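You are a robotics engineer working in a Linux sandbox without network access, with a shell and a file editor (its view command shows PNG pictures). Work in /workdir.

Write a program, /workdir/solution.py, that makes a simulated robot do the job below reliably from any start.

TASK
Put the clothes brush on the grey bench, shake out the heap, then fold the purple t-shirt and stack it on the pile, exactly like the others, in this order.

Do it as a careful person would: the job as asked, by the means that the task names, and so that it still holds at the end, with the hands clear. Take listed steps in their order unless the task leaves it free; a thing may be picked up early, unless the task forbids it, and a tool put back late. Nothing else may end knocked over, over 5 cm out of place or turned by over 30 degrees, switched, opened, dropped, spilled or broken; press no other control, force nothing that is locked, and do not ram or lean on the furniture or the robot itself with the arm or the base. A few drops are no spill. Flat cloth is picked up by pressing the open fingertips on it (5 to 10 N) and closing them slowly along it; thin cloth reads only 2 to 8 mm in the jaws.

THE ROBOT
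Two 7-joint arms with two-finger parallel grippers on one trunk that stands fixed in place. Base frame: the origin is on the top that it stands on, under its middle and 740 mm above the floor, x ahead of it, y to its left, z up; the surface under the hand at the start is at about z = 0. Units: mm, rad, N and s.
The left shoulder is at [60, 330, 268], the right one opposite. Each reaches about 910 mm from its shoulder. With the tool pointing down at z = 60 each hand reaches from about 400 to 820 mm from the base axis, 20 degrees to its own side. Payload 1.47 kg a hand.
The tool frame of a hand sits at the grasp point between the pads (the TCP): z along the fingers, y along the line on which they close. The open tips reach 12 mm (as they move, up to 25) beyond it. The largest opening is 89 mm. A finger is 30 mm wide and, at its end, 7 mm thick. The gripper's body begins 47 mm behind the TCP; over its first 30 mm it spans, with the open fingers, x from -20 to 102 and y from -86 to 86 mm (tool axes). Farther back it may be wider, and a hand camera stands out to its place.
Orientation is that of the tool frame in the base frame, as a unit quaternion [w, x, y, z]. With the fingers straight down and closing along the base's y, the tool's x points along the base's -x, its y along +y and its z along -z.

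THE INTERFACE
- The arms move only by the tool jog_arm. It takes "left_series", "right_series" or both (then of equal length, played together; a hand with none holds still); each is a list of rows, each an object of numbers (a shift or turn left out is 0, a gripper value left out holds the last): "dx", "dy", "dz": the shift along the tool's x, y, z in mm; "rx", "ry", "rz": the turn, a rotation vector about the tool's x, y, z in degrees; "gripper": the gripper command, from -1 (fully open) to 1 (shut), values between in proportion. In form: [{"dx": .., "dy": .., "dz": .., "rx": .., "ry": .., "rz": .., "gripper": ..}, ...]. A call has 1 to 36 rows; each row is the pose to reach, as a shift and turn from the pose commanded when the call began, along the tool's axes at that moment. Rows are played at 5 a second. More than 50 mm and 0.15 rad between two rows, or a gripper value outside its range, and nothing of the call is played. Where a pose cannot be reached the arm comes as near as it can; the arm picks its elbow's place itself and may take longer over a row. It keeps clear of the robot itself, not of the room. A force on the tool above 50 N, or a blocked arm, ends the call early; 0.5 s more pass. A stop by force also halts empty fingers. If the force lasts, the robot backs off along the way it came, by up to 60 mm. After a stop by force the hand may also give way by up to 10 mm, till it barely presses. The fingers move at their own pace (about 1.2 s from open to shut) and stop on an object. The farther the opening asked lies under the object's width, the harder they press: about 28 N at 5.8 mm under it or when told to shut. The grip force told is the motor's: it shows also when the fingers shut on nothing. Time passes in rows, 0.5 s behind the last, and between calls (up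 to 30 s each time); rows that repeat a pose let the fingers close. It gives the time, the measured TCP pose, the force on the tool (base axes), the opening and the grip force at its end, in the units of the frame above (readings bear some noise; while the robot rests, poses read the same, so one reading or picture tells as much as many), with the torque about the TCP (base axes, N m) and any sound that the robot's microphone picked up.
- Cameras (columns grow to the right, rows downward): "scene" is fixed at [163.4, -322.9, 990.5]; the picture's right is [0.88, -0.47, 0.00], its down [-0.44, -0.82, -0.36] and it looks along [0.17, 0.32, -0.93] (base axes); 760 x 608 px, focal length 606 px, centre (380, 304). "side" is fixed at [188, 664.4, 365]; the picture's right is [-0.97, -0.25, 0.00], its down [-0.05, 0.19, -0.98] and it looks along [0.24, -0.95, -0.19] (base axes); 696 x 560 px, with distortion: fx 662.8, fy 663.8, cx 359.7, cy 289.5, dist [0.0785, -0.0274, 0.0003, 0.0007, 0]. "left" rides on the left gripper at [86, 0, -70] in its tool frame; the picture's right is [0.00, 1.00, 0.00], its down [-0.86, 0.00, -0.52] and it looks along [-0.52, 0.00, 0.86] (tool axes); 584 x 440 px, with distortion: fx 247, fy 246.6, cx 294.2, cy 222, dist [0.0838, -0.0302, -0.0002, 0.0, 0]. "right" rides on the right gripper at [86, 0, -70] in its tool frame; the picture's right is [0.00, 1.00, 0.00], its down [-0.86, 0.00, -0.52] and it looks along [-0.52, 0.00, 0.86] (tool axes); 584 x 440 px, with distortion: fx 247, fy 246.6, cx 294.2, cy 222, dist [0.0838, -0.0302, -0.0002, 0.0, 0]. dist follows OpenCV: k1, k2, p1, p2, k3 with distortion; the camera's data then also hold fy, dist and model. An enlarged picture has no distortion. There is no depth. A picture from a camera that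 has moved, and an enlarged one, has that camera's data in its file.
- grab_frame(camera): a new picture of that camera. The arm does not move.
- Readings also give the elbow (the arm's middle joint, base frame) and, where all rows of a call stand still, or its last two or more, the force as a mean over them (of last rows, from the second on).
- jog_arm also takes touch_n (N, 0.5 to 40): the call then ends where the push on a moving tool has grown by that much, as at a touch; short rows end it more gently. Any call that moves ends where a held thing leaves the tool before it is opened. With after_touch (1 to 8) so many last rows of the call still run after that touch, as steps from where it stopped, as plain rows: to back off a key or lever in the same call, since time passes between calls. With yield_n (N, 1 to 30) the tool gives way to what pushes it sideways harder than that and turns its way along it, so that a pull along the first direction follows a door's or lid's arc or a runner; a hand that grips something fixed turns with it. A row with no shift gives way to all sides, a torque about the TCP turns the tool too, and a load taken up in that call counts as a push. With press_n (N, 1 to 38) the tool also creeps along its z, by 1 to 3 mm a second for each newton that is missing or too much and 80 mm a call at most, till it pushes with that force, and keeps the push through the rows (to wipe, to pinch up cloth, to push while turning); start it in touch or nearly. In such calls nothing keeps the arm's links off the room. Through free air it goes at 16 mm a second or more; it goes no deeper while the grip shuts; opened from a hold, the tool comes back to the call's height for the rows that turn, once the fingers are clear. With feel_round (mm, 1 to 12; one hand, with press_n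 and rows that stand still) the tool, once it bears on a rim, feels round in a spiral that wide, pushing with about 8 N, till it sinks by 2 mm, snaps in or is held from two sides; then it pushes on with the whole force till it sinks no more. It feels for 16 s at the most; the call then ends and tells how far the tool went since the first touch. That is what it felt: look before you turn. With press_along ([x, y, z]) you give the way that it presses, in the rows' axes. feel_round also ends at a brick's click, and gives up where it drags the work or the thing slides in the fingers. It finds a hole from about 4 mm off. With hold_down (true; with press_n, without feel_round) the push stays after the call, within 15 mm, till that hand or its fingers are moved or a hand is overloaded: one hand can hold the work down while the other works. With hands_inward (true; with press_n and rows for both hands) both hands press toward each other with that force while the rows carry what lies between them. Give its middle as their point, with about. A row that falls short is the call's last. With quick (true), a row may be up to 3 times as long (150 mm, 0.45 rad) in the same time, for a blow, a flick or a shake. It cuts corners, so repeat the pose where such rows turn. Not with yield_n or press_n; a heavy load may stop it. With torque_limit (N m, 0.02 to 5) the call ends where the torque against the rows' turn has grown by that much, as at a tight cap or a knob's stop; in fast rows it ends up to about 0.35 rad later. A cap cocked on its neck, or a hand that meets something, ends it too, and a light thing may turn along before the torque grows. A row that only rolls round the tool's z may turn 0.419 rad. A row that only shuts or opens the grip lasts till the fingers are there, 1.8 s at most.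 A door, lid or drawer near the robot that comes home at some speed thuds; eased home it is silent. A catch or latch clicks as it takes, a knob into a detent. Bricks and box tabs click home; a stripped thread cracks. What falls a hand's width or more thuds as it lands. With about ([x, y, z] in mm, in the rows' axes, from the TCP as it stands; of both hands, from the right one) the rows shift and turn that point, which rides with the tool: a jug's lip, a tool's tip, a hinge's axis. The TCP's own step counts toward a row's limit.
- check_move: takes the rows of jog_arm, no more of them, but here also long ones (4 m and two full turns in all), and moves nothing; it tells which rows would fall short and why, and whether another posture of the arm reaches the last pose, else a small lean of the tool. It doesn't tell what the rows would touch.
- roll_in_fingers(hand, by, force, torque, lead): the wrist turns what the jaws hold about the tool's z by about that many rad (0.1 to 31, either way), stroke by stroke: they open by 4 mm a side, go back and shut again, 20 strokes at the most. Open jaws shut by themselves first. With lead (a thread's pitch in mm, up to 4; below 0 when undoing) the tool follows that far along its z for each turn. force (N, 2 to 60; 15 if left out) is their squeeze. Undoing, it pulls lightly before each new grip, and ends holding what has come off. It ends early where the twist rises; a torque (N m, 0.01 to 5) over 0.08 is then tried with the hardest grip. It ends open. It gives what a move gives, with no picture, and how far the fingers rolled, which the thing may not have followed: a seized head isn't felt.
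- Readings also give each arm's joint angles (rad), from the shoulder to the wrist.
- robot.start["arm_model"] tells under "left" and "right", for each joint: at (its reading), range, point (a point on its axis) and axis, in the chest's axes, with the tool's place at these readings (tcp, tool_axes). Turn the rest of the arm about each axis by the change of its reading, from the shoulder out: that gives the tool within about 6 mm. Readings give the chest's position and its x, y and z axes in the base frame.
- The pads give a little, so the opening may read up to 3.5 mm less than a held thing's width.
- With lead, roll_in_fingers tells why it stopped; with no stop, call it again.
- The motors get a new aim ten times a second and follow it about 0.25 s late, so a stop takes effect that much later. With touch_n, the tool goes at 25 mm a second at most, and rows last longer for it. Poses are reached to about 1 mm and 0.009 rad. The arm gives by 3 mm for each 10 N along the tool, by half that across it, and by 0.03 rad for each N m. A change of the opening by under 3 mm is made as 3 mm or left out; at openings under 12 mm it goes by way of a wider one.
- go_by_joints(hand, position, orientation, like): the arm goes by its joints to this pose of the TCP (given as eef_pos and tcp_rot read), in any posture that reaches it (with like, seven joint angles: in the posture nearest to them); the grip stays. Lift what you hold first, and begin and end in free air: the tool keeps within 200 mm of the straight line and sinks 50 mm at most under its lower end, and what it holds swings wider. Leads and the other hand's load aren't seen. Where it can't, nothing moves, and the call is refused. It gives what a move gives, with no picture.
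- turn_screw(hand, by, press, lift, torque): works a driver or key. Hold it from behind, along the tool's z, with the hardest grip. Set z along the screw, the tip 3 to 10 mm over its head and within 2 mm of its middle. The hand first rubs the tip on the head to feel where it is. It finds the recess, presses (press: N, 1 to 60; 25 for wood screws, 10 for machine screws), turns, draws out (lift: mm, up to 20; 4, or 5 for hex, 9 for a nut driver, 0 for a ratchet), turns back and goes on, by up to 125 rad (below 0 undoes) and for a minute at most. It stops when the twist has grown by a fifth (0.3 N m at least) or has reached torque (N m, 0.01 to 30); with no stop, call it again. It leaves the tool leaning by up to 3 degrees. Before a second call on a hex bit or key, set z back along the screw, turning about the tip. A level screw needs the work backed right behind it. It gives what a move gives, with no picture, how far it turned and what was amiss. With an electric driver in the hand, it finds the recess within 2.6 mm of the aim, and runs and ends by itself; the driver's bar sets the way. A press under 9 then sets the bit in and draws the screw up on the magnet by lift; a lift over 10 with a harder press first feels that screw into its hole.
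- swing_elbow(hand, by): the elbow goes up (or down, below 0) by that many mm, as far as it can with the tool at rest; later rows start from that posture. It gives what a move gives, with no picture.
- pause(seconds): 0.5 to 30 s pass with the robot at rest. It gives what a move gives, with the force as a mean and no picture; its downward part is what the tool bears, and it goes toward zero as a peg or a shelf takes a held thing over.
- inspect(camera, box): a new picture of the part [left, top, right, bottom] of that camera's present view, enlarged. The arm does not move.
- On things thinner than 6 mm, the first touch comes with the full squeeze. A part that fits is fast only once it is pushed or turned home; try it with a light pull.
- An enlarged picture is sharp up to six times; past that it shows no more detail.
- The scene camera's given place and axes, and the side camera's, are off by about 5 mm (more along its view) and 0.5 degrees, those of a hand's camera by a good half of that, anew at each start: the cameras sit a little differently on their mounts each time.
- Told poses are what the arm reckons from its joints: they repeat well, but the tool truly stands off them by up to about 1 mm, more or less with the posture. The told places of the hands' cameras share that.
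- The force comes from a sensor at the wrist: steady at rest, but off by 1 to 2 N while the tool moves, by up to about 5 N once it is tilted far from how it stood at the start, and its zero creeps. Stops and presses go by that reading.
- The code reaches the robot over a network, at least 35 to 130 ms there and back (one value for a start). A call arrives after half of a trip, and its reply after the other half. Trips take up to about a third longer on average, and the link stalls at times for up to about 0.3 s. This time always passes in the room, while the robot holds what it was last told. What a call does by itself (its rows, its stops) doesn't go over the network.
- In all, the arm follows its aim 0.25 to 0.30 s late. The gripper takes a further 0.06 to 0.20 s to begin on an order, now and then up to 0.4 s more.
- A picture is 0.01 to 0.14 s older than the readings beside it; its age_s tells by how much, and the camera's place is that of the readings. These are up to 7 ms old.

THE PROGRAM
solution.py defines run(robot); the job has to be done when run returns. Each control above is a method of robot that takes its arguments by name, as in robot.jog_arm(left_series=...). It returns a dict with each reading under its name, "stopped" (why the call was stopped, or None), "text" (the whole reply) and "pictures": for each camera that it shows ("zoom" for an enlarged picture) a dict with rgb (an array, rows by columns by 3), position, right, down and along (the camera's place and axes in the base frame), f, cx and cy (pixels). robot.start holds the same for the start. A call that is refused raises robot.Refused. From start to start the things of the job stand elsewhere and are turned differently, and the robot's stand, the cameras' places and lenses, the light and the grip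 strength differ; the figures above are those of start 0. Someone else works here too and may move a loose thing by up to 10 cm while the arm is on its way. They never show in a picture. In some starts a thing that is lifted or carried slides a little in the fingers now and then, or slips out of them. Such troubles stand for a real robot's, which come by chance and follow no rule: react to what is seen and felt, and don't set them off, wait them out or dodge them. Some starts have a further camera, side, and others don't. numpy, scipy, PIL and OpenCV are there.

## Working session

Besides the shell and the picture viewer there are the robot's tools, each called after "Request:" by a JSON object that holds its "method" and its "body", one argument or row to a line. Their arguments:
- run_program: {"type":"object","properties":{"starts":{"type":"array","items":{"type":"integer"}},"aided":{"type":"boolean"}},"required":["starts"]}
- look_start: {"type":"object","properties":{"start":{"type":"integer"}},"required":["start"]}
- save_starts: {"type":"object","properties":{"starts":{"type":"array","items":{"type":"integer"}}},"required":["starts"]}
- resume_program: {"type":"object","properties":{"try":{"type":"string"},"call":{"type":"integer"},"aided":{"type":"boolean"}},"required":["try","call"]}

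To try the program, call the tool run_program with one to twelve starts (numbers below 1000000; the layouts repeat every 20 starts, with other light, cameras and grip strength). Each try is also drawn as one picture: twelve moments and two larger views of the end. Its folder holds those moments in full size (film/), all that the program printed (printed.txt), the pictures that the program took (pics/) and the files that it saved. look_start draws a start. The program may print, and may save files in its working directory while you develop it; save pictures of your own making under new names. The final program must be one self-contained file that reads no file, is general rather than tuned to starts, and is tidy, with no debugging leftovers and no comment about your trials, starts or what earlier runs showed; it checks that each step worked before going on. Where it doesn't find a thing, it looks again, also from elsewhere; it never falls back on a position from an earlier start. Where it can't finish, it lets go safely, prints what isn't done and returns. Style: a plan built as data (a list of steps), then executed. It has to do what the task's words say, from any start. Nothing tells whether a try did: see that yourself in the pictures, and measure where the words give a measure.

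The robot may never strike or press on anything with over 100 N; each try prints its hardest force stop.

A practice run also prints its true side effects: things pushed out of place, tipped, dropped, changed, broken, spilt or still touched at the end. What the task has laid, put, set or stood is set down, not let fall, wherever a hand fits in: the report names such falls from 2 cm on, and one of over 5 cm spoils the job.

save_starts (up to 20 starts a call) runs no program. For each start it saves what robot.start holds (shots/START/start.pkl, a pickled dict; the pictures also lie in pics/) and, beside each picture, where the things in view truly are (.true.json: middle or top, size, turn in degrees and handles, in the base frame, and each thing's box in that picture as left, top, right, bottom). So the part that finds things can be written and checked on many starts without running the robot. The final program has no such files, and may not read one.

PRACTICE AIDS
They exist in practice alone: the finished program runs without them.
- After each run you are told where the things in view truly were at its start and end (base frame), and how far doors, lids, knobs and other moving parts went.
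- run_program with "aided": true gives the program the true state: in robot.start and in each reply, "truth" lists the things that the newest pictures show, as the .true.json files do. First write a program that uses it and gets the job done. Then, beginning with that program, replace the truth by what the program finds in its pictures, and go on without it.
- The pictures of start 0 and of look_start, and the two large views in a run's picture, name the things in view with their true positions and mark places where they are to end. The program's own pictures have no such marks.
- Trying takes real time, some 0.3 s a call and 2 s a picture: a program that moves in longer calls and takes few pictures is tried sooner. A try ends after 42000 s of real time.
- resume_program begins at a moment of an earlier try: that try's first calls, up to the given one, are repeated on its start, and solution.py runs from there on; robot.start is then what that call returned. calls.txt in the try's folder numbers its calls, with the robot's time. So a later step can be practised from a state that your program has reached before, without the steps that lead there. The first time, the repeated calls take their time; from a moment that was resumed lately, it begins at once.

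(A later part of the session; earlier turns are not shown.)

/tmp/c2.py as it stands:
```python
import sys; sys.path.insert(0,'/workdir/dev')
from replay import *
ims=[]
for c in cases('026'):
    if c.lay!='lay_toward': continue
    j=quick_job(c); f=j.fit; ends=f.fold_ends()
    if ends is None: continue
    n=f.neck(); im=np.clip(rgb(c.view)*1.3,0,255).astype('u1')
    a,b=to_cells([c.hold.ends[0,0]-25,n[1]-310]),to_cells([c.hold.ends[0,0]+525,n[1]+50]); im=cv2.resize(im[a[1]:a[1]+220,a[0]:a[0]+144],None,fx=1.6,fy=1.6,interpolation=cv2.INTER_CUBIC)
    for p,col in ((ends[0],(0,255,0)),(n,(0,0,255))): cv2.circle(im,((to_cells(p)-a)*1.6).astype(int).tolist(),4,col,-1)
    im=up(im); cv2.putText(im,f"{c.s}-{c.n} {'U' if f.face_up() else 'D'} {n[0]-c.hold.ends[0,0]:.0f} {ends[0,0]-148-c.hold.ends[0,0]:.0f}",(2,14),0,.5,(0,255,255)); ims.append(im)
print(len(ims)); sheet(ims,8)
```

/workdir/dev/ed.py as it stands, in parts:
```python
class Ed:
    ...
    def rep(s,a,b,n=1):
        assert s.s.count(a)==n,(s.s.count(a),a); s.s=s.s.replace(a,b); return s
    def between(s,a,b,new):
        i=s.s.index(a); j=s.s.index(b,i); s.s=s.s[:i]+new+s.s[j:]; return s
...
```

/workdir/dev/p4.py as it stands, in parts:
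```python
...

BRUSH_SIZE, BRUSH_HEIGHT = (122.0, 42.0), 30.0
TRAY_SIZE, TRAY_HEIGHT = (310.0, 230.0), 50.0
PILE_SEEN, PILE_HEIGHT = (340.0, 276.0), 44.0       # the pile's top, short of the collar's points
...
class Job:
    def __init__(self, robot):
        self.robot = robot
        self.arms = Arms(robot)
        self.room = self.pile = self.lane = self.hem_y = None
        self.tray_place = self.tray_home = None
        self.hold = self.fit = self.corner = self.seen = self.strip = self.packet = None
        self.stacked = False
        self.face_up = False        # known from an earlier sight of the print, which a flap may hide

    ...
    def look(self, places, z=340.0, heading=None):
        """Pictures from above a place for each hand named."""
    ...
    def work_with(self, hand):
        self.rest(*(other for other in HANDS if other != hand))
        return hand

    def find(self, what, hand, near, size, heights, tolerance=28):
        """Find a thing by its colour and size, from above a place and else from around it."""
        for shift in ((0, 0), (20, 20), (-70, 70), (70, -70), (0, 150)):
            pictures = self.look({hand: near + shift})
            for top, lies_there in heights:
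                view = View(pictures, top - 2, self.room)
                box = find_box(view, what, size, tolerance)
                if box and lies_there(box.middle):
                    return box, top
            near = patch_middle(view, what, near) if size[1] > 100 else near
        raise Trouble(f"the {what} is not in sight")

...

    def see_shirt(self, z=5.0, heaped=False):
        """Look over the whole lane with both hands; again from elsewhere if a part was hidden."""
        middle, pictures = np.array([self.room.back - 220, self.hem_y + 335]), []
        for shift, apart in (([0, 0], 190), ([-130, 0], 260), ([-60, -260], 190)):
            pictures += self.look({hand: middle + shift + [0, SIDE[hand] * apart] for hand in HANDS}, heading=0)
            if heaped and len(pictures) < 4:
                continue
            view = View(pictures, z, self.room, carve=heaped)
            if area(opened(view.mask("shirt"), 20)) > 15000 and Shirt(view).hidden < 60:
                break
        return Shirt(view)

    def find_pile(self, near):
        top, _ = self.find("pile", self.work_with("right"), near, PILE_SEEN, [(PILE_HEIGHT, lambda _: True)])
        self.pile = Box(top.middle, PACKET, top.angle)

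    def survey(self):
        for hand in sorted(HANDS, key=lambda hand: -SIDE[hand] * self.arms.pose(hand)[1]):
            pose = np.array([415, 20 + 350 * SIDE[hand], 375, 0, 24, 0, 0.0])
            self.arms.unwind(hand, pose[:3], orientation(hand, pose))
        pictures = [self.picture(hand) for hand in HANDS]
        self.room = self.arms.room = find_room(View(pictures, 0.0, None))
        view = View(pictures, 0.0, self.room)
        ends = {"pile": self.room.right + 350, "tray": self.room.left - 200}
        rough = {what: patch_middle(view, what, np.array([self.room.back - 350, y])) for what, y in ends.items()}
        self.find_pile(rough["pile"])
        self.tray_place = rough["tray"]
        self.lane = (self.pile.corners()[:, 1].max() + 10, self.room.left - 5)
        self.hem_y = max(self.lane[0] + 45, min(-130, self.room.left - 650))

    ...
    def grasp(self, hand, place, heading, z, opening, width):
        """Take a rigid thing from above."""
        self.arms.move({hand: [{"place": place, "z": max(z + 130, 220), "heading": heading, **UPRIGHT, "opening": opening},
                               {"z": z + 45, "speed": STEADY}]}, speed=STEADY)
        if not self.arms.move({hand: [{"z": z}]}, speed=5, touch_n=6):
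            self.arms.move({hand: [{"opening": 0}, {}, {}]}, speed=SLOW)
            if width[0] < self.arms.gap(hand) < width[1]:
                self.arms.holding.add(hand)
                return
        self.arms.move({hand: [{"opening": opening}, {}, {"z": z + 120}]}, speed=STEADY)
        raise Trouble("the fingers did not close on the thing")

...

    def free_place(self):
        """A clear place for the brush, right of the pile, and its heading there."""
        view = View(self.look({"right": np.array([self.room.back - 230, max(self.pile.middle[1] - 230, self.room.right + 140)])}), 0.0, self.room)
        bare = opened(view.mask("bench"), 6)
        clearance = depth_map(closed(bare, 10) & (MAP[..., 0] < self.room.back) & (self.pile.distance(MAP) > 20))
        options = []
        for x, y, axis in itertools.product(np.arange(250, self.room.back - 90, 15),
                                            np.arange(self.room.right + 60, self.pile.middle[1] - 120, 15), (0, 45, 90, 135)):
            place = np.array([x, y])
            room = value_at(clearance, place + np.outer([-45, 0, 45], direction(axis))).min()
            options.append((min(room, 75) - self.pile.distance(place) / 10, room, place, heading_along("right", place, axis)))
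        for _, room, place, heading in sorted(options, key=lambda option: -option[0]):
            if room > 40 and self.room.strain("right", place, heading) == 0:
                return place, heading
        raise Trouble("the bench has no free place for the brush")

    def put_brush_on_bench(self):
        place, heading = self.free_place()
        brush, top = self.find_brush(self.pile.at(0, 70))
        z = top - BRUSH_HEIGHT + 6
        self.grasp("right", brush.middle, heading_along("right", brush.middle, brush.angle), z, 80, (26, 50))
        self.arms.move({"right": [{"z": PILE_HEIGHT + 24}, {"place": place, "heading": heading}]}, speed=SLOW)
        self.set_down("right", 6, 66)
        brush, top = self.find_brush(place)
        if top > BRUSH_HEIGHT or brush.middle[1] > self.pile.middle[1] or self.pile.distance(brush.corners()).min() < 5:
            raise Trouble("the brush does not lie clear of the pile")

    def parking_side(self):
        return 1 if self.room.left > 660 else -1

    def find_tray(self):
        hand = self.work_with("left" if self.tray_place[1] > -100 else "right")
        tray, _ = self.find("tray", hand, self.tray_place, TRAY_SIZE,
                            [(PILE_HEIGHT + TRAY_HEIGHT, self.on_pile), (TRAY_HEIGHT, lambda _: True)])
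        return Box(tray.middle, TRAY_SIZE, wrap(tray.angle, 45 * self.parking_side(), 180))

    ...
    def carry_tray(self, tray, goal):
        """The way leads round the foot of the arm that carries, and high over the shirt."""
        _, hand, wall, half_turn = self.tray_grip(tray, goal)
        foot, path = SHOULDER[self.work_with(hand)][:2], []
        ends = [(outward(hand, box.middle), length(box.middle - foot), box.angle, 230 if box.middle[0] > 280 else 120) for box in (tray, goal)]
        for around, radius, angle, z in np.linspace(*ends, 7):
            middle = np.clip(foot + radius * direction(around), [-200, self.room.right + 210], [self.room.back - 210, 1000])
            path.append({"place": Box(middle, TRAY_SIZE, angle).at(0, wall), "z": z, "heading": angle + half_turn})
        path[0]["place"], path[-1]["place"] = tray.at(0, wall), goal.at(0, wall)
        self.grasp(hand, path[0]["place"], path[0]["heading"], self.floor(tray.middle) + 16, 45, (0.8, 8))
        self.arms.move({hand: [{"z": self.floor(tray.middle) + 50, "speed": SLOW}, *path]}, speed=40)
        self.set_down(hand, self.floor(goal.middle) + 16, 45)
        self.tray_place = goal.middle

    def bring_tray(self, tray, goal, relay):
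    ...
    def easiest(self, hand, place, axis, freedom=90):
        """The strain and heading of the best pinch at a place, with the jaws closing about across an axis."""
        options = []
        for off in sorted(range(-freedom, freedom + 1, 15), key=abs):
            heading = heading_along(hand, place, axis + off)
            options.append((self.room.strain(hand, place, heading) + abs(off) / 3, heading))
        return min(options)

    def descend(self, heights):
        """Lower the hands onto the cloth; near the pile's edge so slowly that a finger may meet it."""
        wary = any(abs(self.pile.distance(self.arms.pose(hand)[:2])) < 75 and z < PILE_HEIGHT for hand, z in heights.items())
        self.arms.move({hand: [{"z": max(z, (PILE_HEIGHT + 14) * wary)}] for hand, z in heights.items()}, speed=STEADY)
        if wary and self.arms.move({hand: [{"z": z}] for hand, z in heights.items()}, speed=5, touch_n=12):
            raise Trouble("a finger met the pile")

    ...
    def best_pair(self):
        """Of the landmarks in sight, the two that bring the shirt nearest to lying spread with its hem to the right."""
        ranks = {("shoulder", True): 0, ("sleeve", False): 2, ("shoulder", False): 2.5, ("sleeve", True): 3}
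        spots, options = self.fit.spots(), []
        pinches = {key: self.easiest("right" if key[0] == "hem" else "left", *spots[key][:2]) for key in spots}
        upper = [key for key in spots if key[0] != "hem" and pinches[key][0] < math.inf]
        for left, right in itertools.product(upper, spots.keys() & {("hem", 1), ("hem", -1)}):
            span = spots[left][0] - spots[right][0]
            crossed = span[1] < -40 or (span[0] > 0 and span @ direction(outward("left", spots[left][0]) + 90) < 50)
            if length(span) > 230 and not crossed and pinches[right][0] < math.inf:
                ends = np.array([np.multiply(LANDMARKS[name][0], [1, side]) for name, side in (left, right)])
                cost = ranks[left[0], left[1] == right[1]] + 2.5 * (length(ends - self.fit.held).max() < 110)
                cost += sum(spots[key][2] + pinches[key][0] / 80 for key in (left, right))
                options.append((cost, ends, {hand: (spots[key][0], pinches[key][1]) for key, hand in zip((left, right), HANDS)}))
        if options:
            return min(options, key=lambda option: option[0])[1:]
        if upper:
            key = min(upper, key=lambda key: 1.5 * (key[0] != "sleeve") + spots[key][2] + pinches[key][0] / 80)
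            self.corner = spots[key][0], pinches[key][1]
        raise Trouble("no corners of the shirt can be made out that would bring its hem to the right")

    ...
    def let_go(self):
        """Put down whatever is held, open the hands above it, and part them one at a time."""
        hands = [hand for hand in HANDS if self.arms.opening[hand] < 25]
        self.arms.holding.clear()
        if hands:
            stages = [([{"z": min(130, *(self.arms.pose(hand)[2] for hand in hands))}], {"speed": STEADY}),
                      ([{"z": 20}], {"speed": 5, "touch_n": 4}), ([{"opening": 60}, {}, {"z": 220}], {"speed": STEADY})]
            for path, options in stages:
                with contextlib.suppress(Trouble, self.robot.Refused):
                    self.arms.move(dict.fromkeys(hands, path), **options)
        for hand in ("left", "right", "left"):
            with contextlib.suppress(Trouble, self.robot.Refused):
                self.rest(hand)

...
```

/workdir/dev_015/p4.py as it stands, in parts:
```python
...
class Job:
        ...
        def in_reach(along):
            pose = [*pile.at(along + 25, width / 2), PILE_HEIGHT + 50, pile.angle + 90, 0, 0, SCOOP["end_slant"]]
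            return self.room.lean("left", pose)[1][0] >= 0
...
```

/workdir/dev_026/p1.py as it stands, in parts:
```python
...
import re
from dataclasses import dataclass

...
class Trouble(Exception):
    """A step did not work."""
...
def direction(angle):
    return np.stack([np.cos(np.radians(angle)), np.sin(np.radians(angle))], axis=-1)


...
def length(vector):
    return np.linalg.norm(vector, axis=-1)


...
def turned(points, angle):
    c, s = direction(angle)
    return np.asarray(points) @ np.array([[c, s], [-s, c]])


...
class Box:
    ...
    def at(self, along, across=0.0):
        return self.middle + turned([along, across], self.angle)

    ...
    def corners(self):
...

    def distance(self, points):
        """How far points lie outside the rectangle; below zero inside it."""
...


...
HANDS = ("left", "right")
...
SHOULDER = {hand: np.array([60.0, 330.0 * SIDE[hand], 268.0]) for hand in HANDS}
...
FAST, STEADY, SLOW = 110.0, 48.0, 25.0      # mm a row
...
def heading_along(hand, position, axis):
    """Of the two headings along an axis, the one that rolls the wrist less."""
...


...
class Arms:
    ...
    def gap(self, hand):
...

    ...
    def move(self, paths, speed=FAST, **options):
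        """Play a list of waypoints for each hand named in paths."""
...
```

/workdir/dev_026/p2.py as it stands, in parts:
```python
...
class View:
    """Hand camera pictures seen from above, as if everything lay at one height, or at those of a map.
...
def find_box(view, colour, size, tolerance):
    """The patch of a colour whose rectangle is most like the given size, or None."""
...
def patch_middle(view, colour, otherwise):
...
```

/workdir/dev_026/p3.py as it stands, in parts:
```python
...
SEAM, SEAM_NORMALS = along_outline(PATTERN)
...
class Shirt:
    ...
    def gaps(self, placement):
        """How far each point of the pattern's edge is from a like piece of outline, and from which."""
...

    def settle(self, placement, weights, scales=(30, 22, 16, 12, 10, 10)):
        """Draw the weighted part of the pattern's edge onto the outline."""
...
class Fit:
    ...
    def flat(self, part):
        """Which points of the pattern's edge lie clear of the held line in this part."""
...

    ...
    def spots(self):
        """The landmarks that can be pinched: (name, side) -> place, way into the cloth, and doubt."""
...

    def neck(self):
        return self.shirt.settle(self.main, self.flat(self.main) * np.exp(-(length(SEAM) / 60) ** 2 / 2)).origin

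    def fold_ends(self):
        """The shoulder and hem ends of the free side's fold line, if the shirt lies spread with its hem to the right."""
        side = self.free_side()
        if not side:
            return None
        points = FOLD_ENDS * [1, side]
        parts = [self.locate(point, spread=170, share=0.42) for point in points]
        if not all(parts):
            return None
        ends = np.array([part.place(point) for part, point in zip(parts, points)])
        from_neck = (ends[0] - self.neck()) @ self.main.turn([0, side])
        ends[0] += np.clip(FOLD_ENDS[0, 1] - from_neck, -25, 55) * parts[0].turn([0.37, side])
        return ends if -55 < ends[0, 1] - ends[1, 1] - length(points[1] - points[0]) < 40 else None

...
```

View /tmp/m.png

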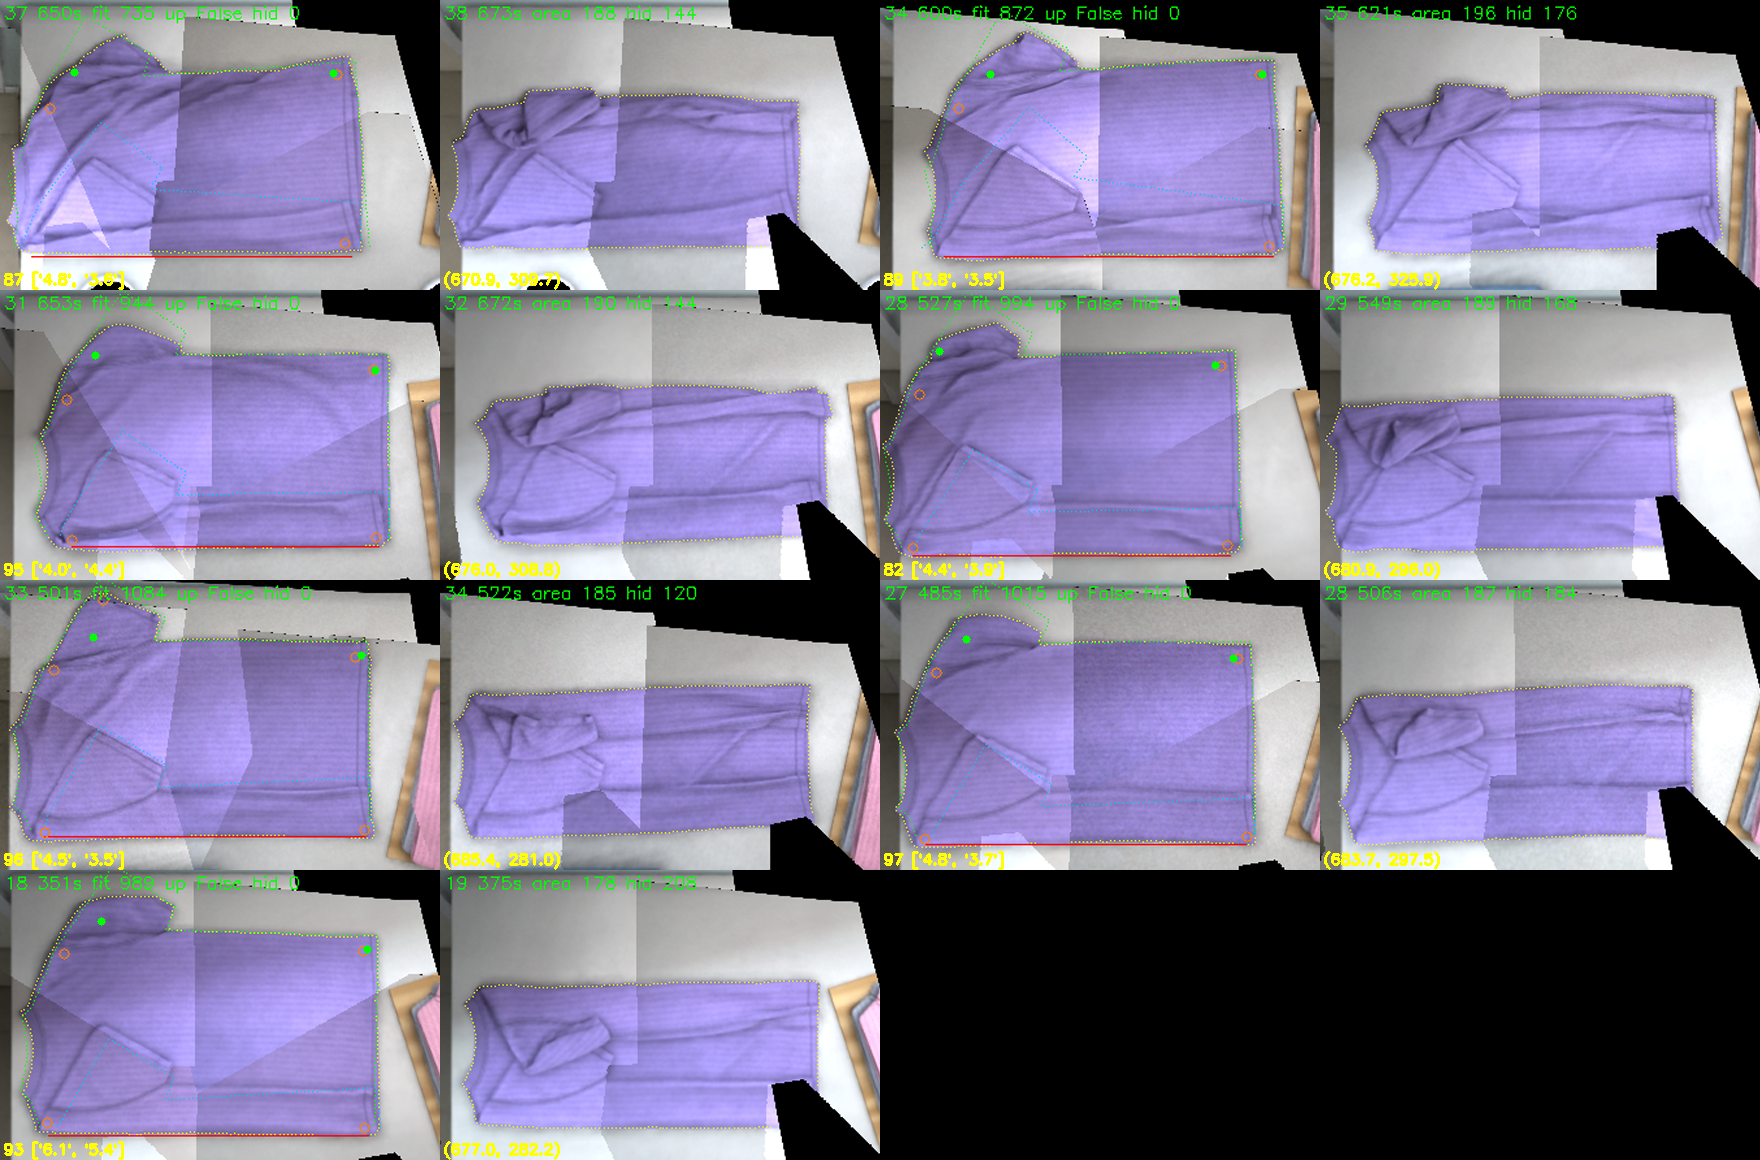

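```bash
cd /workdir && grep -A4 '> draw' runs/030_start68/log.txt | cut -c1-170; grep -B3 -A12 '> grasp' runs/026_start87/log.txt | head -60 | cut -c1-200; grep -h "touch_n: 2}" runs/026_start*/log.txt | cut -c1-190 | head -50
```

```text
 465.5 > draw ((142.6, -6.1), 1, 26.5) 
 467.5   jog 4 {quick: True}  | r [514, -153, 155, 30, 0] gap 40.0 g0.2 F[0.1, 0.7, -0.8] e[140, -303, 553] q[0.2, 0.1, 0.1, -0.0, -0.1]
 468.7   jog 3 {}  | r [514, -152, 59, 30, 0] gap 40.0 g0.2 F[-0.1, 0.6, -0.5] e[183, -292, 536] q[0.3, 0.3, 0.1, -0.1, -0.1]
 471.4   jog 10 {press_n: 3}  | r [548, -141, 50, 30, 0] gap 40.0 g0.3 F[-1.1, -0.1, 1.8] e[213, -283, 519] q[0.3, 0.4, 0.1, -0.1, -0.1]
 472.5   jog 3 {}  | r [547, -141, 153, 30, 0] gap 40.0 g0.0 F[0.1, 0.3, -0.8] e[171, -295, 542] q[0.2, 0.2, 0.1, -0.0, -0.1]
--
 476.3 > draw ((156.2, -5.7), 1, 12.9) 
 478.2   jog 4 {quick: True}  | r [525, -148, 152, 31, 0] gap 39.7 g0.1 F[-0.1, 0.4, -1.2] e[153, -300, 549] q[0.2, 0.2, 0.1, -0.0, -0.1]
 479.3   jog 2 {}  | r [526, -148, 60, 31, 0] gap 39.7 g0.1 F[0.0, 0.6, -0.7] e[191, -290, 532] q[0.2, 0.3, 0.1, -0.1, -0.1]
 481.6   jog 8 {press_n: 3}  | r [548, -143, 50, 31, 0] gap 40.0 g0.3 F[-1.7, 0.0, 1.5] e[212, -285, 520] q[0.2, 0.4, 0.1, -0.1, -0.1]
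 482.8   jog 3 {}  | r [548, -143, 153, 31, 0] gap 39.7 g0.0 F[-0.2, 0.0, -1.0] e[172, -296, 542] q[0.2, 0.2, 0.1, -0.0, -0.1]
--
 486.4 > draw ((159.2, -5.7), -1, 10.6) 
 489.0   jog 4 {quick: True}  | r [564, -330, 156, -10, 0] gap 39.7 g0.0 F[-0.3, 0.6, -1.0] e[158, -330, 549] q[-0.0, 0.2, 0.0, 0.0, 0.2]
 491.0   jog 3 {}  | r [564, -330, 58, -10, 0] gap 39.7 g0.0 F[-0.2, 0.7, -0.6] e[201, -330, 530] q[-0.0, 0.3, 0.0, -0.0, 0.2]
 493.2   jog 8 {press_n: 3}  | r [583, -329, 51, -10, 0] gap 40.0 g0.1 F[-1.4, 0.4, 1.3] e[219, -331, 519] q[-0.0, 0.4, 0.0, -0.0, 0.2]
 494.4   jog 3 {}  | r [582, -329, 153, -10, 0] gap 39.7 g0.0 F[0.2, 0.5, -1.0] e[175, -331, 543] q[-0.0, 0.2, 0.0, -0.0, 0.2]
  14.8 > find (brush, right, [356.3, -396.2], (122.0, 42.0), ((74.0, method), (30.0, function))) {tolerance: 22}
  17.7   jog 5 {quick: True}  | r [392, -405, 340, -12, 22] gap 88.8 g0.1 F[-0.1, 0.1, -0.5] e[-119, -314, 505] q[-0.1, -0.8, -0.1, -0.1, 0.1]
  17.7 < find (Box([349.1, -366.5], (107.3, 41.1), -15.5), 74.0)
  17.7 > grasp (right, [349.1, -366.5], -15.5, 50.0, 80, (26, 50)) 
  19.9   jog 6 {}  | r [348, -366, 94, -16, 0] gap 79.9 g0.2 F[-0.4, 0.1, 0.0] e[-18, -325, 555] q[-0.1, -0.4, -0.0, -0.0, 0.2]
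  22.4   jog 9 {touch_n: 6}  | r [349, -366, 52, -16, 0] gap 79.9 g0.2 F[0.1, 0.3, 0.2] e[20, -328, 563] q[-0.1, -0.3, -0.0, -0.0, 0.2]
  25.6   jog 9 {}  | r [348, -367, 51, -16, 0] gap 0.0 g22.8 F[0.1, -0.2, 0.0] e[20, -329, 563] q[-0.1, -0.3, -0.0, -0.0, 0.2]
  30.3   jog 11 {}  | r [349, -366, 170, -16, 0] gap 79.9 g0.1 F[0.3, -0.3, 0.2] e[-61, -320, 540] q[-0.1, -0.6, -0.0, -0.0, 0.2]
  30.3 !!!!! put the brush on the bench Trouble('the fingers did not close on the thing') 
  32.2   jog 2 {quick: True}  | l [269, 591, 310, 51, 0] gap 88.8 g0.0 F[-0.2, 0.1, -0.2] e[-39, 297, 547] q[-0.5, -0.5, -0.3, -0.2, 0.2]
  33.6   jog 4 {quick: True}  | r [300, -560, 309, -44, 0] gap 88.8 g0.0 F[-0.4, -0.1, 0.4] e[-41, -306, 547] q[-0.4, -0.5, -0.3, -0.1, 0.1]
  34.7   jog 2 {quick: True}  | l [270, 590, 310, 51, 0] gap 88.8 g0.1 F[-0.1, 0.2, 0.2] e[-39, 297, 547] q[-0.5, -0.5, -0.3, -0.2, 0.2]
  34.7 ===== put the brush on the bench real 1 min
  34.7 > free_place () 
  35.9   jog 3 {quick: True}  | r [374, -659, 341, -47, 22] gap 88.8 g0.0 F[0.1, 0.6, -0.5] e[-17, -316, 555] q[-0.4, -0.4, -0.3, -0.2, 0.2]
  35.9 < free_place ([490.0, -730.0], 0.0)
  35.9 > find (brush, right, [356.3, -396.2], (122.0, 42.0), ((74.0, method), (30.0, function))) {tolerance: 22}
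  38.7   jog 5 {quick: True}  | r [392, -405, 338, -12, 22] gap 88.8 g0.1 F[-0.2, 0.0, -0.3] e[-119, -311, 505] q[-0.1, -0.8, -0.1, -0.1, 0.1]
  38.7 < find (Box([266.1, -379.6], (103.3, 40.5), -15.0), 74.0)
  38.7 > grasp (right, [266.1, -379.6], -15.0, 50.0, 80, (26, 50)) 
  42.2   jog 8 {}  | r [265, -380, 96, -15, -6] gap 79.9 g0.1 F[0.2, 0.0, 0.1] e[-92, -311, 523] q[-0.2, -0.7, -0.1, -0.1, 0.1]
  44.9   jog 10 {touch_n: 6}  | r [266, -380, 49, -15, -10] gap 79.9 g0.1 F[-0.1, 0.1, 0.5] e[-28, -322, 552] q[-0.1, -0.5, -0.1, -0.1, 0.1]
  47.3   jog 9 {}  | r [265, -380, 49, -15, -10] gap 41.5 g27.5 F[-0.4, 0.3, 0.4] e[-27, -323, 553] q[-0.1, -0.5, -0.1, -0.1, 0.1]
  51.8   jog 19 {}  | r [490, -730, 66, 0, 0] gap 41.5 g27.3 F[-0.2, -0.1, -0.5] e[232, -435, 487] q[-0.5, 0.6, -0.3, 0.2, -0.9]
  52.8   jog 2 {}  | r [490, -730, 25, 0, 0] gap 41.5 g26.8 F[-0.1, 0.0, -0.5] e[244, -444, 472] q[-0.5, 0.6, -0.3, 0.3, -0.9]
  54.0   jog 8 {touch_n: 2} stopped in row 3 (right hand): the force on the tool changed by as much as was asked; the commanded pose now lies on the row's line, as far along as the tool got | r [490, 
  57.7   jog 12 {}  | r [490, -729, 115, 0, 0] gap 66.0 g0.1 F[0.2, 0.5, -0.7] e[217, -427, 502] q[-0.5, 0.5, -0.4, 0.2, -0.9]
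  57.7 > find (brush, right, [490.0, -730.0], (122.0, 42.0), ((74.0, method), (30.0, function))) {tolerance: 22}
  59.9   jog 4 {quick: True}  | r [454, -697, 339, -43, 22] gap 88.8 g0.0 F[-0.2, 0.4, -0.6] e[61, -352, 565] q[-0.3, -0.1, -0.4, -0.1, 0.1]
  59.9 < find (Box([476.2, -732.5], (117.5, 40.0), 0.0), 30.0)
  59.9 ===== make room real 1 min
  62.0   jog 4 {quick: True}  | r [300, -559, 310, -44, 0] gap 88.8 g0.0 F[0.1, -0.3, 0.1] e[-47, -315, 545] q[-0.3, -0.5, -0.3, -0.2, 0.2]
--
  63.7 < find (Box([377.0, 303.9], (310.9, 231.0), -15.5), 50.0)
  63.7 > carry_tray (Box([377.0, 303.9], (310.0, 230.0), -15.5), Box([-10.0, -590.0], (310.0, 230.0), -90.0)) 
  66.4   jog 6 {quick: True}  | l [271, 591, 307, 51, -1] gap 88.8 g0.1 F[0.2, 0.0, 0.1] e[-39, 302, 547] q[-0.4, -0.5, -0.3, -0.2, 0.2]
  66.4 > grasp (right, [347.3, 197.0], -15.5, 16.0, 45, (0.8, 8)) 
  72.0   jog 21 {}  | r [347, 197, 63, -15, 0] gap 44.4 g0.0 F[-0.2, 0.2, 0.2] e[233, -188, 464] q[0.5, 0.7, 0.7, -0.5, 1.6]
  74.7   jog 10 {touch_n: 6}  | r [347, 197, 16, -15, 0] gap 44.4 g0.0 F[-0.3, 0.1, 0.1] e[242, -176, 446] q[0.6, 0.8, 0.6, -0.5, 1.7]
  78.0   jog 6 {}  | r [347, 197, 16, -15, 0] gap 2.9 g26.1 F[-0.2, -0.1, 0.2] e[243, -176, 445] q[0.6, 0.8, 0.6, -0.5, 1.7]
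  79.6   jog 4 {}  | r [346, 197, 122, -15, 0] gap 2.9 g24.9 F[0.0, 0.0, -2.5] e[221, -197, 480] q[0.5, 0.6, 0.7, -0.4, 1.6]
  81.3 UNWIND right (1.1, 0.5, 0.0, 1.6, -0.0, 1.1, 1.3)
  86.3   jog 18 {}  | r [371, -310, 194, -39, 0] gap 2.9 g25.3 F[-0.4, -0.2, -2.6] e[-34, -416, 537] q[0.6, -0.6, -0.4, -0.3, 1.0]
  88.5 UNWIND right (0.1, -0.5, 0.0, 2.6, 0.0, 1.1, 0.7)
  92.4   jog 16 {}  | r [129, -688, 146, -71, 0] gap 2.9 g25.4 F[-0.1, -0.3, -2.3] e[-19, -320, 555] q[-0.6, -0.4, -0.8, -0.3, 0.1]
  94.1 UNWIND right (-1.3, -0.3, -0.0, 2.5, -0.0, 0.9, -0.1)
  97.3   jog 9 {}  | r [-121, -592, 120, -90, 0] gap 2.9 g25.5 F[-0.1, 0.0, -2.3] e[51, -247, 554] q[-1.7, -0.4, -0.4, -0.2, -0.4]
  99.5   jog 4 {}  | r [-121, -591, 34, -90, 0] gap 2.9 g25.5 F[-0.1, 0.0, -2.5] e[34, -322, 564] q[-1.7, -0.2, -0.5, -0.2, -0.5]
 101.9   jog 11 {touch_n: 2} stopped in row 9 (right hand): the force on the tool changed by as much as was asked; the commanded pose now lies on the row's line, as far along as the tool got | r [-121
  33.0   jog 8 {touch_n: 2} stopped in row 8 (right hand): the force on the tool changed by as much as was asked; the commanded pose now lies on the row's line, as far along as the tool got 
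  71.0   jog 11 {touch_n: 2} stopped in row 9 (right hand): the force on the tool changed by as much as was asked; the commanded pose now lies on the row's line, as far along as the tool got
  32.6   jog 7 {touch_n: 2} stopped in row 6 (right hand): the force on the tool changed by as much as was asked; the commanded pose now lies on the row's line, as far along as the tool got 
  78.6   jog 11 {touch_n: 2} stopped in row 4 (right hand): the force on the tool changed by as much as was asked; the commanded pose now lies on the row's line, as far along as the tool got
 722.1   jog 11 {touch_n: 2} stopped in row 9 (right hand): the force on the tool changed by as much as was asked; the commanded pose now lies on the row's line, as far along as the tool got
  42.4   jog 8 {touch_n: 2} stopped in row 8 (right hand): the force on the tool changed by as much as was asked; the commanded pose now lies on the row's line, as far along as the tool got 
  86.9   jog 11 {touch_n: 2} stopped in row 9 (right hand): the force on the tool changed by as much as was asked; the commanded pose now lies on the row's line, as far along as the tool got
  39.4   jog 8 {touch_n: 2} stopped in row 8 (right hand): the force on the tool changed by as much as was asked; the commanded pose now lies on the row's line, as far along as the tool got 
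  74.7   jog 11 {touch_n: 2} stopped in row 7 (left hand): the force on the tool changed by as much as was asked; the commanded pose now lies on the row's line, as far along as the tool got 
  38.6   jog 7 {touch_n: 2} stopped in row 7 (right hand): the force on the tool changed by as much as was asked; the commanded pose now lies on the row's line, as far along as the tool got 
  71.6   jog 11 {touch_n: 2} stopped in row 9 (left hand): the force on the tool changed by as much as was asked; the commanded pose now lies on the row's line, as far along as the tool got 
  54.0   jog 8 {touch_n: 2} stopped in row 3 (right hand): the force on the tool changed by as much as was asked; the commanded pose now lies on the row's line, as far along as the tool got 
 101.9   jog 11 {touch_n: 2} stopped in row 9 (right hand): the force on the tool changed by as much as was asked; the commanded pose now lies on the row's line, as far along as the tool got
  42.3   jog 8 {touch_n: 2} stopped in row 8 (right hand): the force on the tool changed by as much as was asked; the commanded pose now lies on the row's line, as far along as the tool got 
  71.6   jog 11 {touch_n: 2} stopped in row 8 (left hand): the force on the tool changed by as much as was asked; the commanded pose now lies on the row's line, as far along as the tool got 
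  34.1   jog 7 {touch_n: 2} stopped in row 7 (right hand): the force on the tool changed by as much as was asked; the commanded pose now lies on the row's line, as far along as the tool got 
  81.1   jog 11 {touch_n: 2} stopped in row 9 (right hand): the force on the tool changed by as much as was asked; the commanded pose now lies on the row's line, as far along as the tool got
  32.6   jog 8 {touch_n: 2} stopped in row 7 (right hand): the force on the tool changed by as much as was asked; the commanded pose now lies on the row's line, as far along as the tool got 
  71.6   jog 11 {touch_n: 2} stopped in row 4 (right hand): the force on the tool changed by as much as was asked; the commanded pose now lies on the row's line, as far along as the tool got
  33.4   jog 7 {touch_n: 2} stopped in row 7 (right hand): the force on the tool changed by as much as was asked; the commanded pose now lies on the row's line, as far along as the tool got 
  64.9   jog 13 {touch_n: 2} stopped in row 8 (left hand): the force on the tool changed by as much as was asked; the commanded pose now lies on the row's line, as far along as the tool got 
  97.9   jog 11 {touch_n: 2} stopped in row 9 (right hand): the force on the tool changed by as much as was asked; the commanded pose now lies on the row's line, as far along as the tool got
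  41.3   jog 7 {touch_n: 2} stopped in row 7 (right hand): the force on the tool changed by as much as was asked; the commanded pose now lies on the row's line, as far along as the tool got 
  71.2   jog 11 {touch_n: 2} stopped in row 9 (left hand): the force on the tool changed by as much as was asked; the commanded pose now lies on the row's line, as far along as the tool got 
 697.8   jog 11 {touch_n: 2} stopped in row 9 (left hand): the force on the tool changed by as much as was asked; the commanded pose now lies on the row's line, as far along as the tool got 
  32.3   jog 8 {touch_n: 2} stopped in row 8 (right hand): the force on the tool changed by as much as was asked; the commanded pose now lies on the row's line, as far along as the tool got 
  81.3   jog 11 {touch_n: 2} stopped in row 9 (right hand): the force on the tool changed by as much as was asked; the commanded pose now lies on the row's line, as far along as the tool got
 680.4   jog 11 {touch_n: 2} stopped in row 9 (right hand): the force on the tool changed by as much as was asked; the commanded pose now lies on the row's line, as far along as the tool got
```

```bash
cd /workdir && cat dev/p2.py | sed -n '/^def find_box/,$p'; sed -n '/^def patch_middle/,/^def /p' dev/p2.py; tail -32 runs/026_start93/log.txt | cut -c1-220
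```

```text
def find_box(view, colour, size, tolerance):
    """The patch of a colour whose rectangle is most like the given size, or None."""
    mask = opened(closed(view.mask(colour), 8), min(28, size[1] / 2))
    boxes = []
    for line in outlines(mask)[:4]:
        if len(line) * CELL > size[0]:
            boxes.append(box_round(line[~value_at(grown(~view.seen, 6), line)] if len(line) > 200 else line))
    best = min(boxes, key=lambda box: np.abs(np.subtract(box.size, size)).max(), default=None)
    return best if best and np.abs(np.subtract(best.size, size)).max() < tolerance else None


def patch_middle(view, colour, otherwise):
    patches = outlines(opened(view.mask(colour), 20))
    return (patches[0].min(axis=0) + patches[0].max(axis=0)) / 2 if patches else otherwise
def patch_middle(view, colour, otherwise):
    patches = outlines(opened(view.mask(colour), 20))
    return (patches[0].min(axis=0) + patches[0].max(axis=0)) / 2 if patches else otherwise
 580.7   jog 22 {touch_n: 4}  | r [431, 201, 21, 5, 0] gap 0.0 g22.6 F[0.2, 0.2, -0.6] e[239, -150, 424] q[0.7, 0.9, 0.3, -0.3, 1.1]
 584.2   jog 11 {}  | r [430, 201, 220, 5, 0] gap 60.5 g0.0 F[-0.1, 0.0, -0.8] e[211, -166, 465] q[0.7, 0.7, 0.4, -0.2, 1.0]
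 585.3   jog 2 {quick: True}  | l [270, 590, 310, 51, 0] gap 88.7 g0.0 F[0.1, 0.4, -0.4] e[-21, 279, 550] q[-0.7, -0.5, -0.2, -0.1, 0.1]
 588.1   jog 9 {quick: True}  | r [298, -559, 311, -44, 0] gap 88.7 g0.0 F[0.0, 0.6, -0.8] e[-62, -334, 540] q[-0.2, -0.6, -0.4, -0.2, 0.2]
 589.7 UNWIND right (-0.7, -0.5, -0.0, 2.2, -0.0, 1.4, 0.0)
 590.7   jog 2 {quick: True}  | l [270, 590, 310, 51, 0] gap 88.7 g0.1 F[0.1, 0.2, -0.6] e[-21, 279, 550] q[-0.7, -0.5, -0.2, -0.1, 0.1]
 590.7 ===== put the tray back real 125 min
 591.8   jog 2 {quick: True}  | l [270, 590, 310, 51, 0] gap 88.7 g0.1 F[0.0, 0.3, -0.5] e[-21, 279, 550] q[-0.7, -0.5, -0.2, -0.1, 0.1]
 591.8 > find (tray, right, [30.0, -590.0], (310.0, 230.0), ((94.0, method), (50.0, function))) 
 593.3   jog 4 {quick: True}  | r [92, -658, 331, -83, 16] gap 88.7 g0.1 F[0.0, 0.0, -1.4] e[-29, -180, 510] q[-1.1, -0.8, -0.2, -0.2, 0.2]
 594.5 UNWIND right (-1.4, -0.8, -0.0, 2.4, -0.0, 1.2, -0.0)
 596.4   jog 2 {quick: True}  | r [22, -668, 340, -97, 22] gap 88.7 g0.1 F[0.4, 0.1, -0.5] e[53, -151, 506] q[-1.6, -0.8, -0.1, -0.1, 0.1]
 599.1   jog 4 {quick: True}  | r [45, -669, 340, -92, 22] gap 88.7 g0.0 F[0.6, 0.1, -0.7] e[49, -151, 506] q[-1.5, -0.8, -0.1, -0.1, 0.1]
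 601.9   jog 4 {quick: True}  | r [-98, -631, 339, -118, 22] gap 88.7 g0.0 F[0.8, 0.4, -0.3] e[86, -149, 503] q[-1.8, -0.8, -0.2, -0.2, 0.2]
 603.9   jog 5 {quick: True}  | r [101, -667, 340, -83, 22] gap 88.7 g0.1 F[0.0, 0.5, -0.5] e[36, -154, 507] q[-1.4, -0.8, -0.0, -0.0, 0.0]
 605.9   jog 4 {quick: True}  | r [-29, -658, 340, -105, 22] gap 88.7 g0.0 F[0.2, 0.4, -0.2] e[67, -150, 505] q[-1.6, -0.8, -0.1, -0.1, 0.1]
 605.9 !!!!! put the tray back Trouble('the tray is not in sight') 
 607.4   jog 2 {quick: True}  | l [270, 590, 310, 51, 0] gap 88.7 g0.0 F[0.2, 0.2, -0.4] e[-20, 280, 550] q[-0.7, -0.5, -0.2, -0.1, 0.1]
 610.1   jog 6 {quick: True}  | r [299, -561, 311, -44, 0] gap 88.7 g0.1 F[-0.1, 0.1, -0.7] e[29, -230, 547] q[-1.1, -0.5, 0.3, 0.1, -0.1]
 611.1   jog 2 {quick: True}  | l [271, 590, 311, 51, 0] gap 88.7 g0.2 F[-0.1, 0.4, -0.4] e[-21, 280, 550] q[-0.7, -0.5, -0.2, -0.1, 0.1]
 611.1 ===== put the tray back real 126 min
 612.2   jog 2 {quick: True}  | l [269, 590, 310, 51, 0] gap 88.7 g0.1 F[0.1, 0.3, -0.2] e[-22, 279, 550] q[-0.7, -0.5, -0.2, -0.1, 0.1]
 612.2 > find (tray, right, [30.0, -590.0], (310.0, 230.0), ((94.0, method), (50.0, function))) 
 614.7   jog 5 {quick: True}  | r [22, -667, 340, -96, 22] gap 88.7 g0.0 F[0.1, 0.4, -0.6] e[60, -151, 506] q[-1.6, -0.8, -0.1, -0.1, 0.1]
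 617.5   jog 4 {quick: True}  | r [45, -669, 340, -93, 22] gap 88.7 g0.1 F[-0.4, -0.2, -0.8] e[50, -151, 505] q[-1.5, -0.8, -0.1, -0.1, 0.0]
 619.4   jog 4 {quick: True}  | r [-99, -630, 341, -118, 22] gap 88.7 g0.1 F[-0.1, 0.2, -0.6] e[89, -150, 503] q[-1.8, -0.8, -0.2, -0.2, 0.2]
 621.8   jog 5 {quick: True}  | r [102, -668, 339, -83, 22] gap 88.7 g0.0 F[-0.1, 0.5, -0.2] e[40, -153, 507] q[-1.5, -0.8, 0.0, 0.0, -0.0]
 623.7   jog 4 {quick: True}  | r [-29, -658, 340, -105, 22] gap 88.7 g0.0 F[0.4, -0.1, -0.7] e[70, -151, 506] q[-1.7, -0.8, -0.1, -0.1, 0.1]
 623.7 !!!!! put the tray back Trouble('the tray is not in sight') 
 625.3   jog 2 {quick: True}  | l [270, 590, 311, 51, 0] gap 88.7 g0.1 F[-0.2, 0.5, -0.7] e[-23, 278, 549] q[-0.7, -0.5, -0.2, -0.1, 0.1]
 628.0   jog 6 {quick: True}  | r [299, -561, 310, -44, 0] gap 88.7 g0.0 F[0.3, 0.2, -0.5] e[33, -230, 547] q[-1.2, -0.5, 0.3, 0.1, -0.2]
 629.1   jog 2 {quick: True}  | l [270, 590, 309, 51, 0] gap 88.7 g0.0 F[0.4, 0.3, -0.3] e[-20, 280, 550] q[-0.7, -0.5, -0.2, -0.1, 0.1]
```

```bash
cd /workdir/dev && cp -r /workdir/dev /tmp/dev_before20 2>/dev/null; PYTHONPATH=. python3 - <<'EOF'
from ed import Ed
with Ed('p4.py') as e:
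    e.rep('BRUSH_SIZE, BRUSH_HEIGHT = (122.0, 42.0), 30.0','BRUSH_SIZE, BRUSH_HEIGHT = (114.0, 42.0), 30.0')
    e.between('    def find(self, what','    def see_shirt','''    def find(self, what, hand, near, size, height, tolerance=28):
        """Find a thing by its colour and size, from above a place and else from around it. It may stand on the pile."""
        for shift in ((0, 0), (20, 20), (-70, 70), (70, -70), (0, 150)):
            pictures = self.look({hand: near + shift})
            for floor in (0.0,) if what == "pile" else (PILE_HEIGHT, 0.0):
                view = View(pictures, floor + height - 2, self.room)
                box = find_box(view, what, size, tolerance)
                if box and (what == "pile" or self.floor(box.middle) == floor):
                    return box
            near = patch_middle(view, what, near) if size[1] > 100 else near
        raise Trouble(f"the {what} is not in sight")

    def floor(self, place):
        return PILE_HEIGHT * (self.pile.distance(place) < 0)

''')
    e.rep('''top, _ = self.find("pile", self.work_with("right"), near, PILE_SEEN, [(PILE_HEIGHT, lambda _: True)])''','''top = self.find("pile", self.work_with("right"), near, PILE_SEEN, PILE_HEIGHT)''')
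    e.between('        if not self.arms.move({hand: [{"z": z}]}, speed=5, touch_n=6):','    def free_place','''        if self.arms.move({hand: [{"z": z}]}, speed=5, touch_n=6):
            z = self.arms.pose(hand)[2] + 6
        self.arms.move({hand: [{"z": z}, {"opening": 0}, {}, {}]}, speed=SLOW)
        if not width[0] < self.arms.gap(hand) < width[1]:
            self.arms.move({hand: [{"opening": opening}, {}, {"z": z + 120}]}, speed=STEADY)
            raise Trouble("the fingers did not close on the thing")
        self.arms.holding.add(hand)

    def set_down(self, hand, z, opening):
        """Lower what the hand holds till it stands, at about z, and let go."""
        self.arms.move({hand: [{"z": min(z + 18, self.arms.pose(hand)[2])}, {}]}, speed=SLOW)
        self.arms.move({hand: [{"z": max(z - 20, 3)}]}, speed=3, touch_n=4.5)
        self.arms.move({hand: [{"opening": opening}, {}, {}, {"z": z + 110}]}, speed=SLOW)

    def find_brush(self):
        brush = self.find("brush", "right", self.brush_place, BRUSH_SIZE, BRUSH_HEIGHT, tolerance=24)
        self.brush_place = brush.middle
        return brush

''')
    e.between('    def put_brush_on_bench','    def parking_side','''    def put_brush_on_bench(self):
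        place, heading = self.free_place()
        brush = self.find_brush()
        self.grasp("right", brush.middle, heading_along("right", brush.middle, brush.angle), self.floor(brush.middle) + 6, 80, (26, 50))
        try:
            self.arms.move({"right": [{"z": PILE_HEIGHT + 24}, {"place": place, "heading": heading}]}, speed=SLOW)
        finally:
            self.brush_place = self.arms.pose("right")[:2]
        self.set_down("right", 6, 66)
        brush = self.find_brush()
        if brush.middle[1] > self.pile.middle[1] or self.pile.distance(brush.corners()).min() < 20:
            raise Trouble("the brush does not lie clear of the pile")

''')
    e.rep('''        tray, _ = self.find("tray", hand, self.tray_place, TRAY_SIZE,
                            [(PILE_HEIGHT + TRAY_HEIGHT, self.on_pile), (TRAY_HEIGHT, lambda _: True)])
''','''        tray = self.find("tray", hand, self.tray_place, TRAY_SIZE, TRAY_HEIGHT)
''')
    e.rep('self.tray_place = self.tray_home = None','self.brush_place = self.tray_place = self.tray_home = None')
    e.rep('''        self.tray_place = rough["tray"]
''','''        self.brush_place, self.tray_place = self.pile.at(0, 70), rough["tray"]
''')
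    e.rep('''        foot, path = SHOULDER[self.work_with(hand)][:2], []
''','''        foot, path, high = SHOULDER[self.work_with(hand)][:2], [], 140 if self.stacked else 230
''')
    e.rep('230 if box.middle[0] > 280 else 120','high if box.middle[0] > 280 else 120')
    e.rep('''        self.arms.move({hand: [{"z": self.floor(tray.middle) + 50, "speed": SLOW}, *path]}, speed=40)
        self.set_down(hand, self.floor(goal.middle) + 16, 45)
        self.tray_place = goal.middle
''','''        try:
            self.arms.move({hand: [{"z": self.arms.pose(hand)[2] + 34, "speed": SLOW}, *path]}, speed=40)
        finally:
            pose = self.arms.pose(hand)
            self.tray_place = pose[:2] - turned([0, wall], pose[3] - half_turn)
        self.set_down(hand, self.floor(goal.middle) + 16, 45)
''')
    e.rep('''        if hands:
            stages''','''        if any(self.arms.gap(hand) > 0.8 for hand in hands):
            stages''')
    e.rep('''        pinches = {key: self.easiest("right" if key[0] == "hem" else "left", *spots[key][:2]) for key in spots}
''','''        pinches = {key: self.in_reach("right" if key[0] == "hem" else "left", *spots[key][:2]) for key in spots}
''')
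    e.rep('{hand: (spots[key][0], pinches[key][1]) for key, hand in zip((left, right), HANDS)}','{"left": pinches[left][1], "right": pinches[right][1]}')
    e.rep('self.corner = spots[key][0], pinches[key][1]','self.corner = pinches[key][1]')
    e.rep('''    def descend(self''','''    def in_reach(self, hand, place, inward):
        """The strain and the spot of a pinch at a place, or as little farther into the cloth as the hand needs."""
        for deeper in (0, 20, 40):
            strain, heading = self.easiest(hand, place + deeper * direction(inward), inward)
            if strain < math.inf:
                break
        return strain + 2 * deeper, (place + deeper * direction(inward), heading)

    def descend(self''')
with Ed('p3.py') as e:
    e.between('    def neck(self)','    def fold_ends','''    def neck(self):
        """The collar slides toward the free side while the shirt hangs."""
        weights = self.flat(self.main) * np.exp(-(length(SEAM) / 60) ** 2 / 2)
        parts = [self.shirt.settle(replace(self.main, origin=self.main.origin + shift * self.hold.trail), weights) for shift in (0, 40, 80)]
        return min(parts, key=lambda part: weights @ np.minimum(self.shirt.gaps(part)[0], 20)).origin

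''')
with Ed('p1.py') as e: e.rep('from dataclasses import dataclass','from dataclasses import dataclass, replace')
EOF
cat load.py; cd /workdir; ls /tmp/fits026.pkl && time python3 /tmp/c2.py
```

```text
import sys,glob,time,os,pickle; sys.path.insert(0,'/workdir/dev')
for _f in ('p1','p2','p3','p4'):
    if os.path.exists(f'/workdir/dev/{_f}.py'): exec(compile(open(f'/workdir/dev/{_f}.py').read(),f'/workdir/dev/{_f}.py','exec'))
import geo
def rgb(v):
    c=np.exp(np.dstack([v.light+v.tint[...,1],v.light,v.light+v.tint[...,0]]))*140*v.seen[...,None]
    return np.clip(c,0,255).astype('u1')
def up(im): return np.ascontiguousarray(im[::-1,::-1])
def line(im,pts,col,close=True): cv2.polylines(im,[to_cells(pts)],close,col,1)
def sheet(ims,cols,scale=1,out='/tmp/m.png'):
    ims=list(ims)+[np.zeros_like(ims[0])]*(-len(ims)%cols)
    m=np.vstack([np.hstack(ims[i:i+cols]) for i in range(0,len(ims),cols)]); cv2.imwrite(out,cv2.resize(m,None,fx=scale,fy=scale,interpolation=cv2.INTER_AREA))
/tmp/fits026.pkl
34
real	0m8.655s
user	0m7.932s
sys	0m0.794s
```

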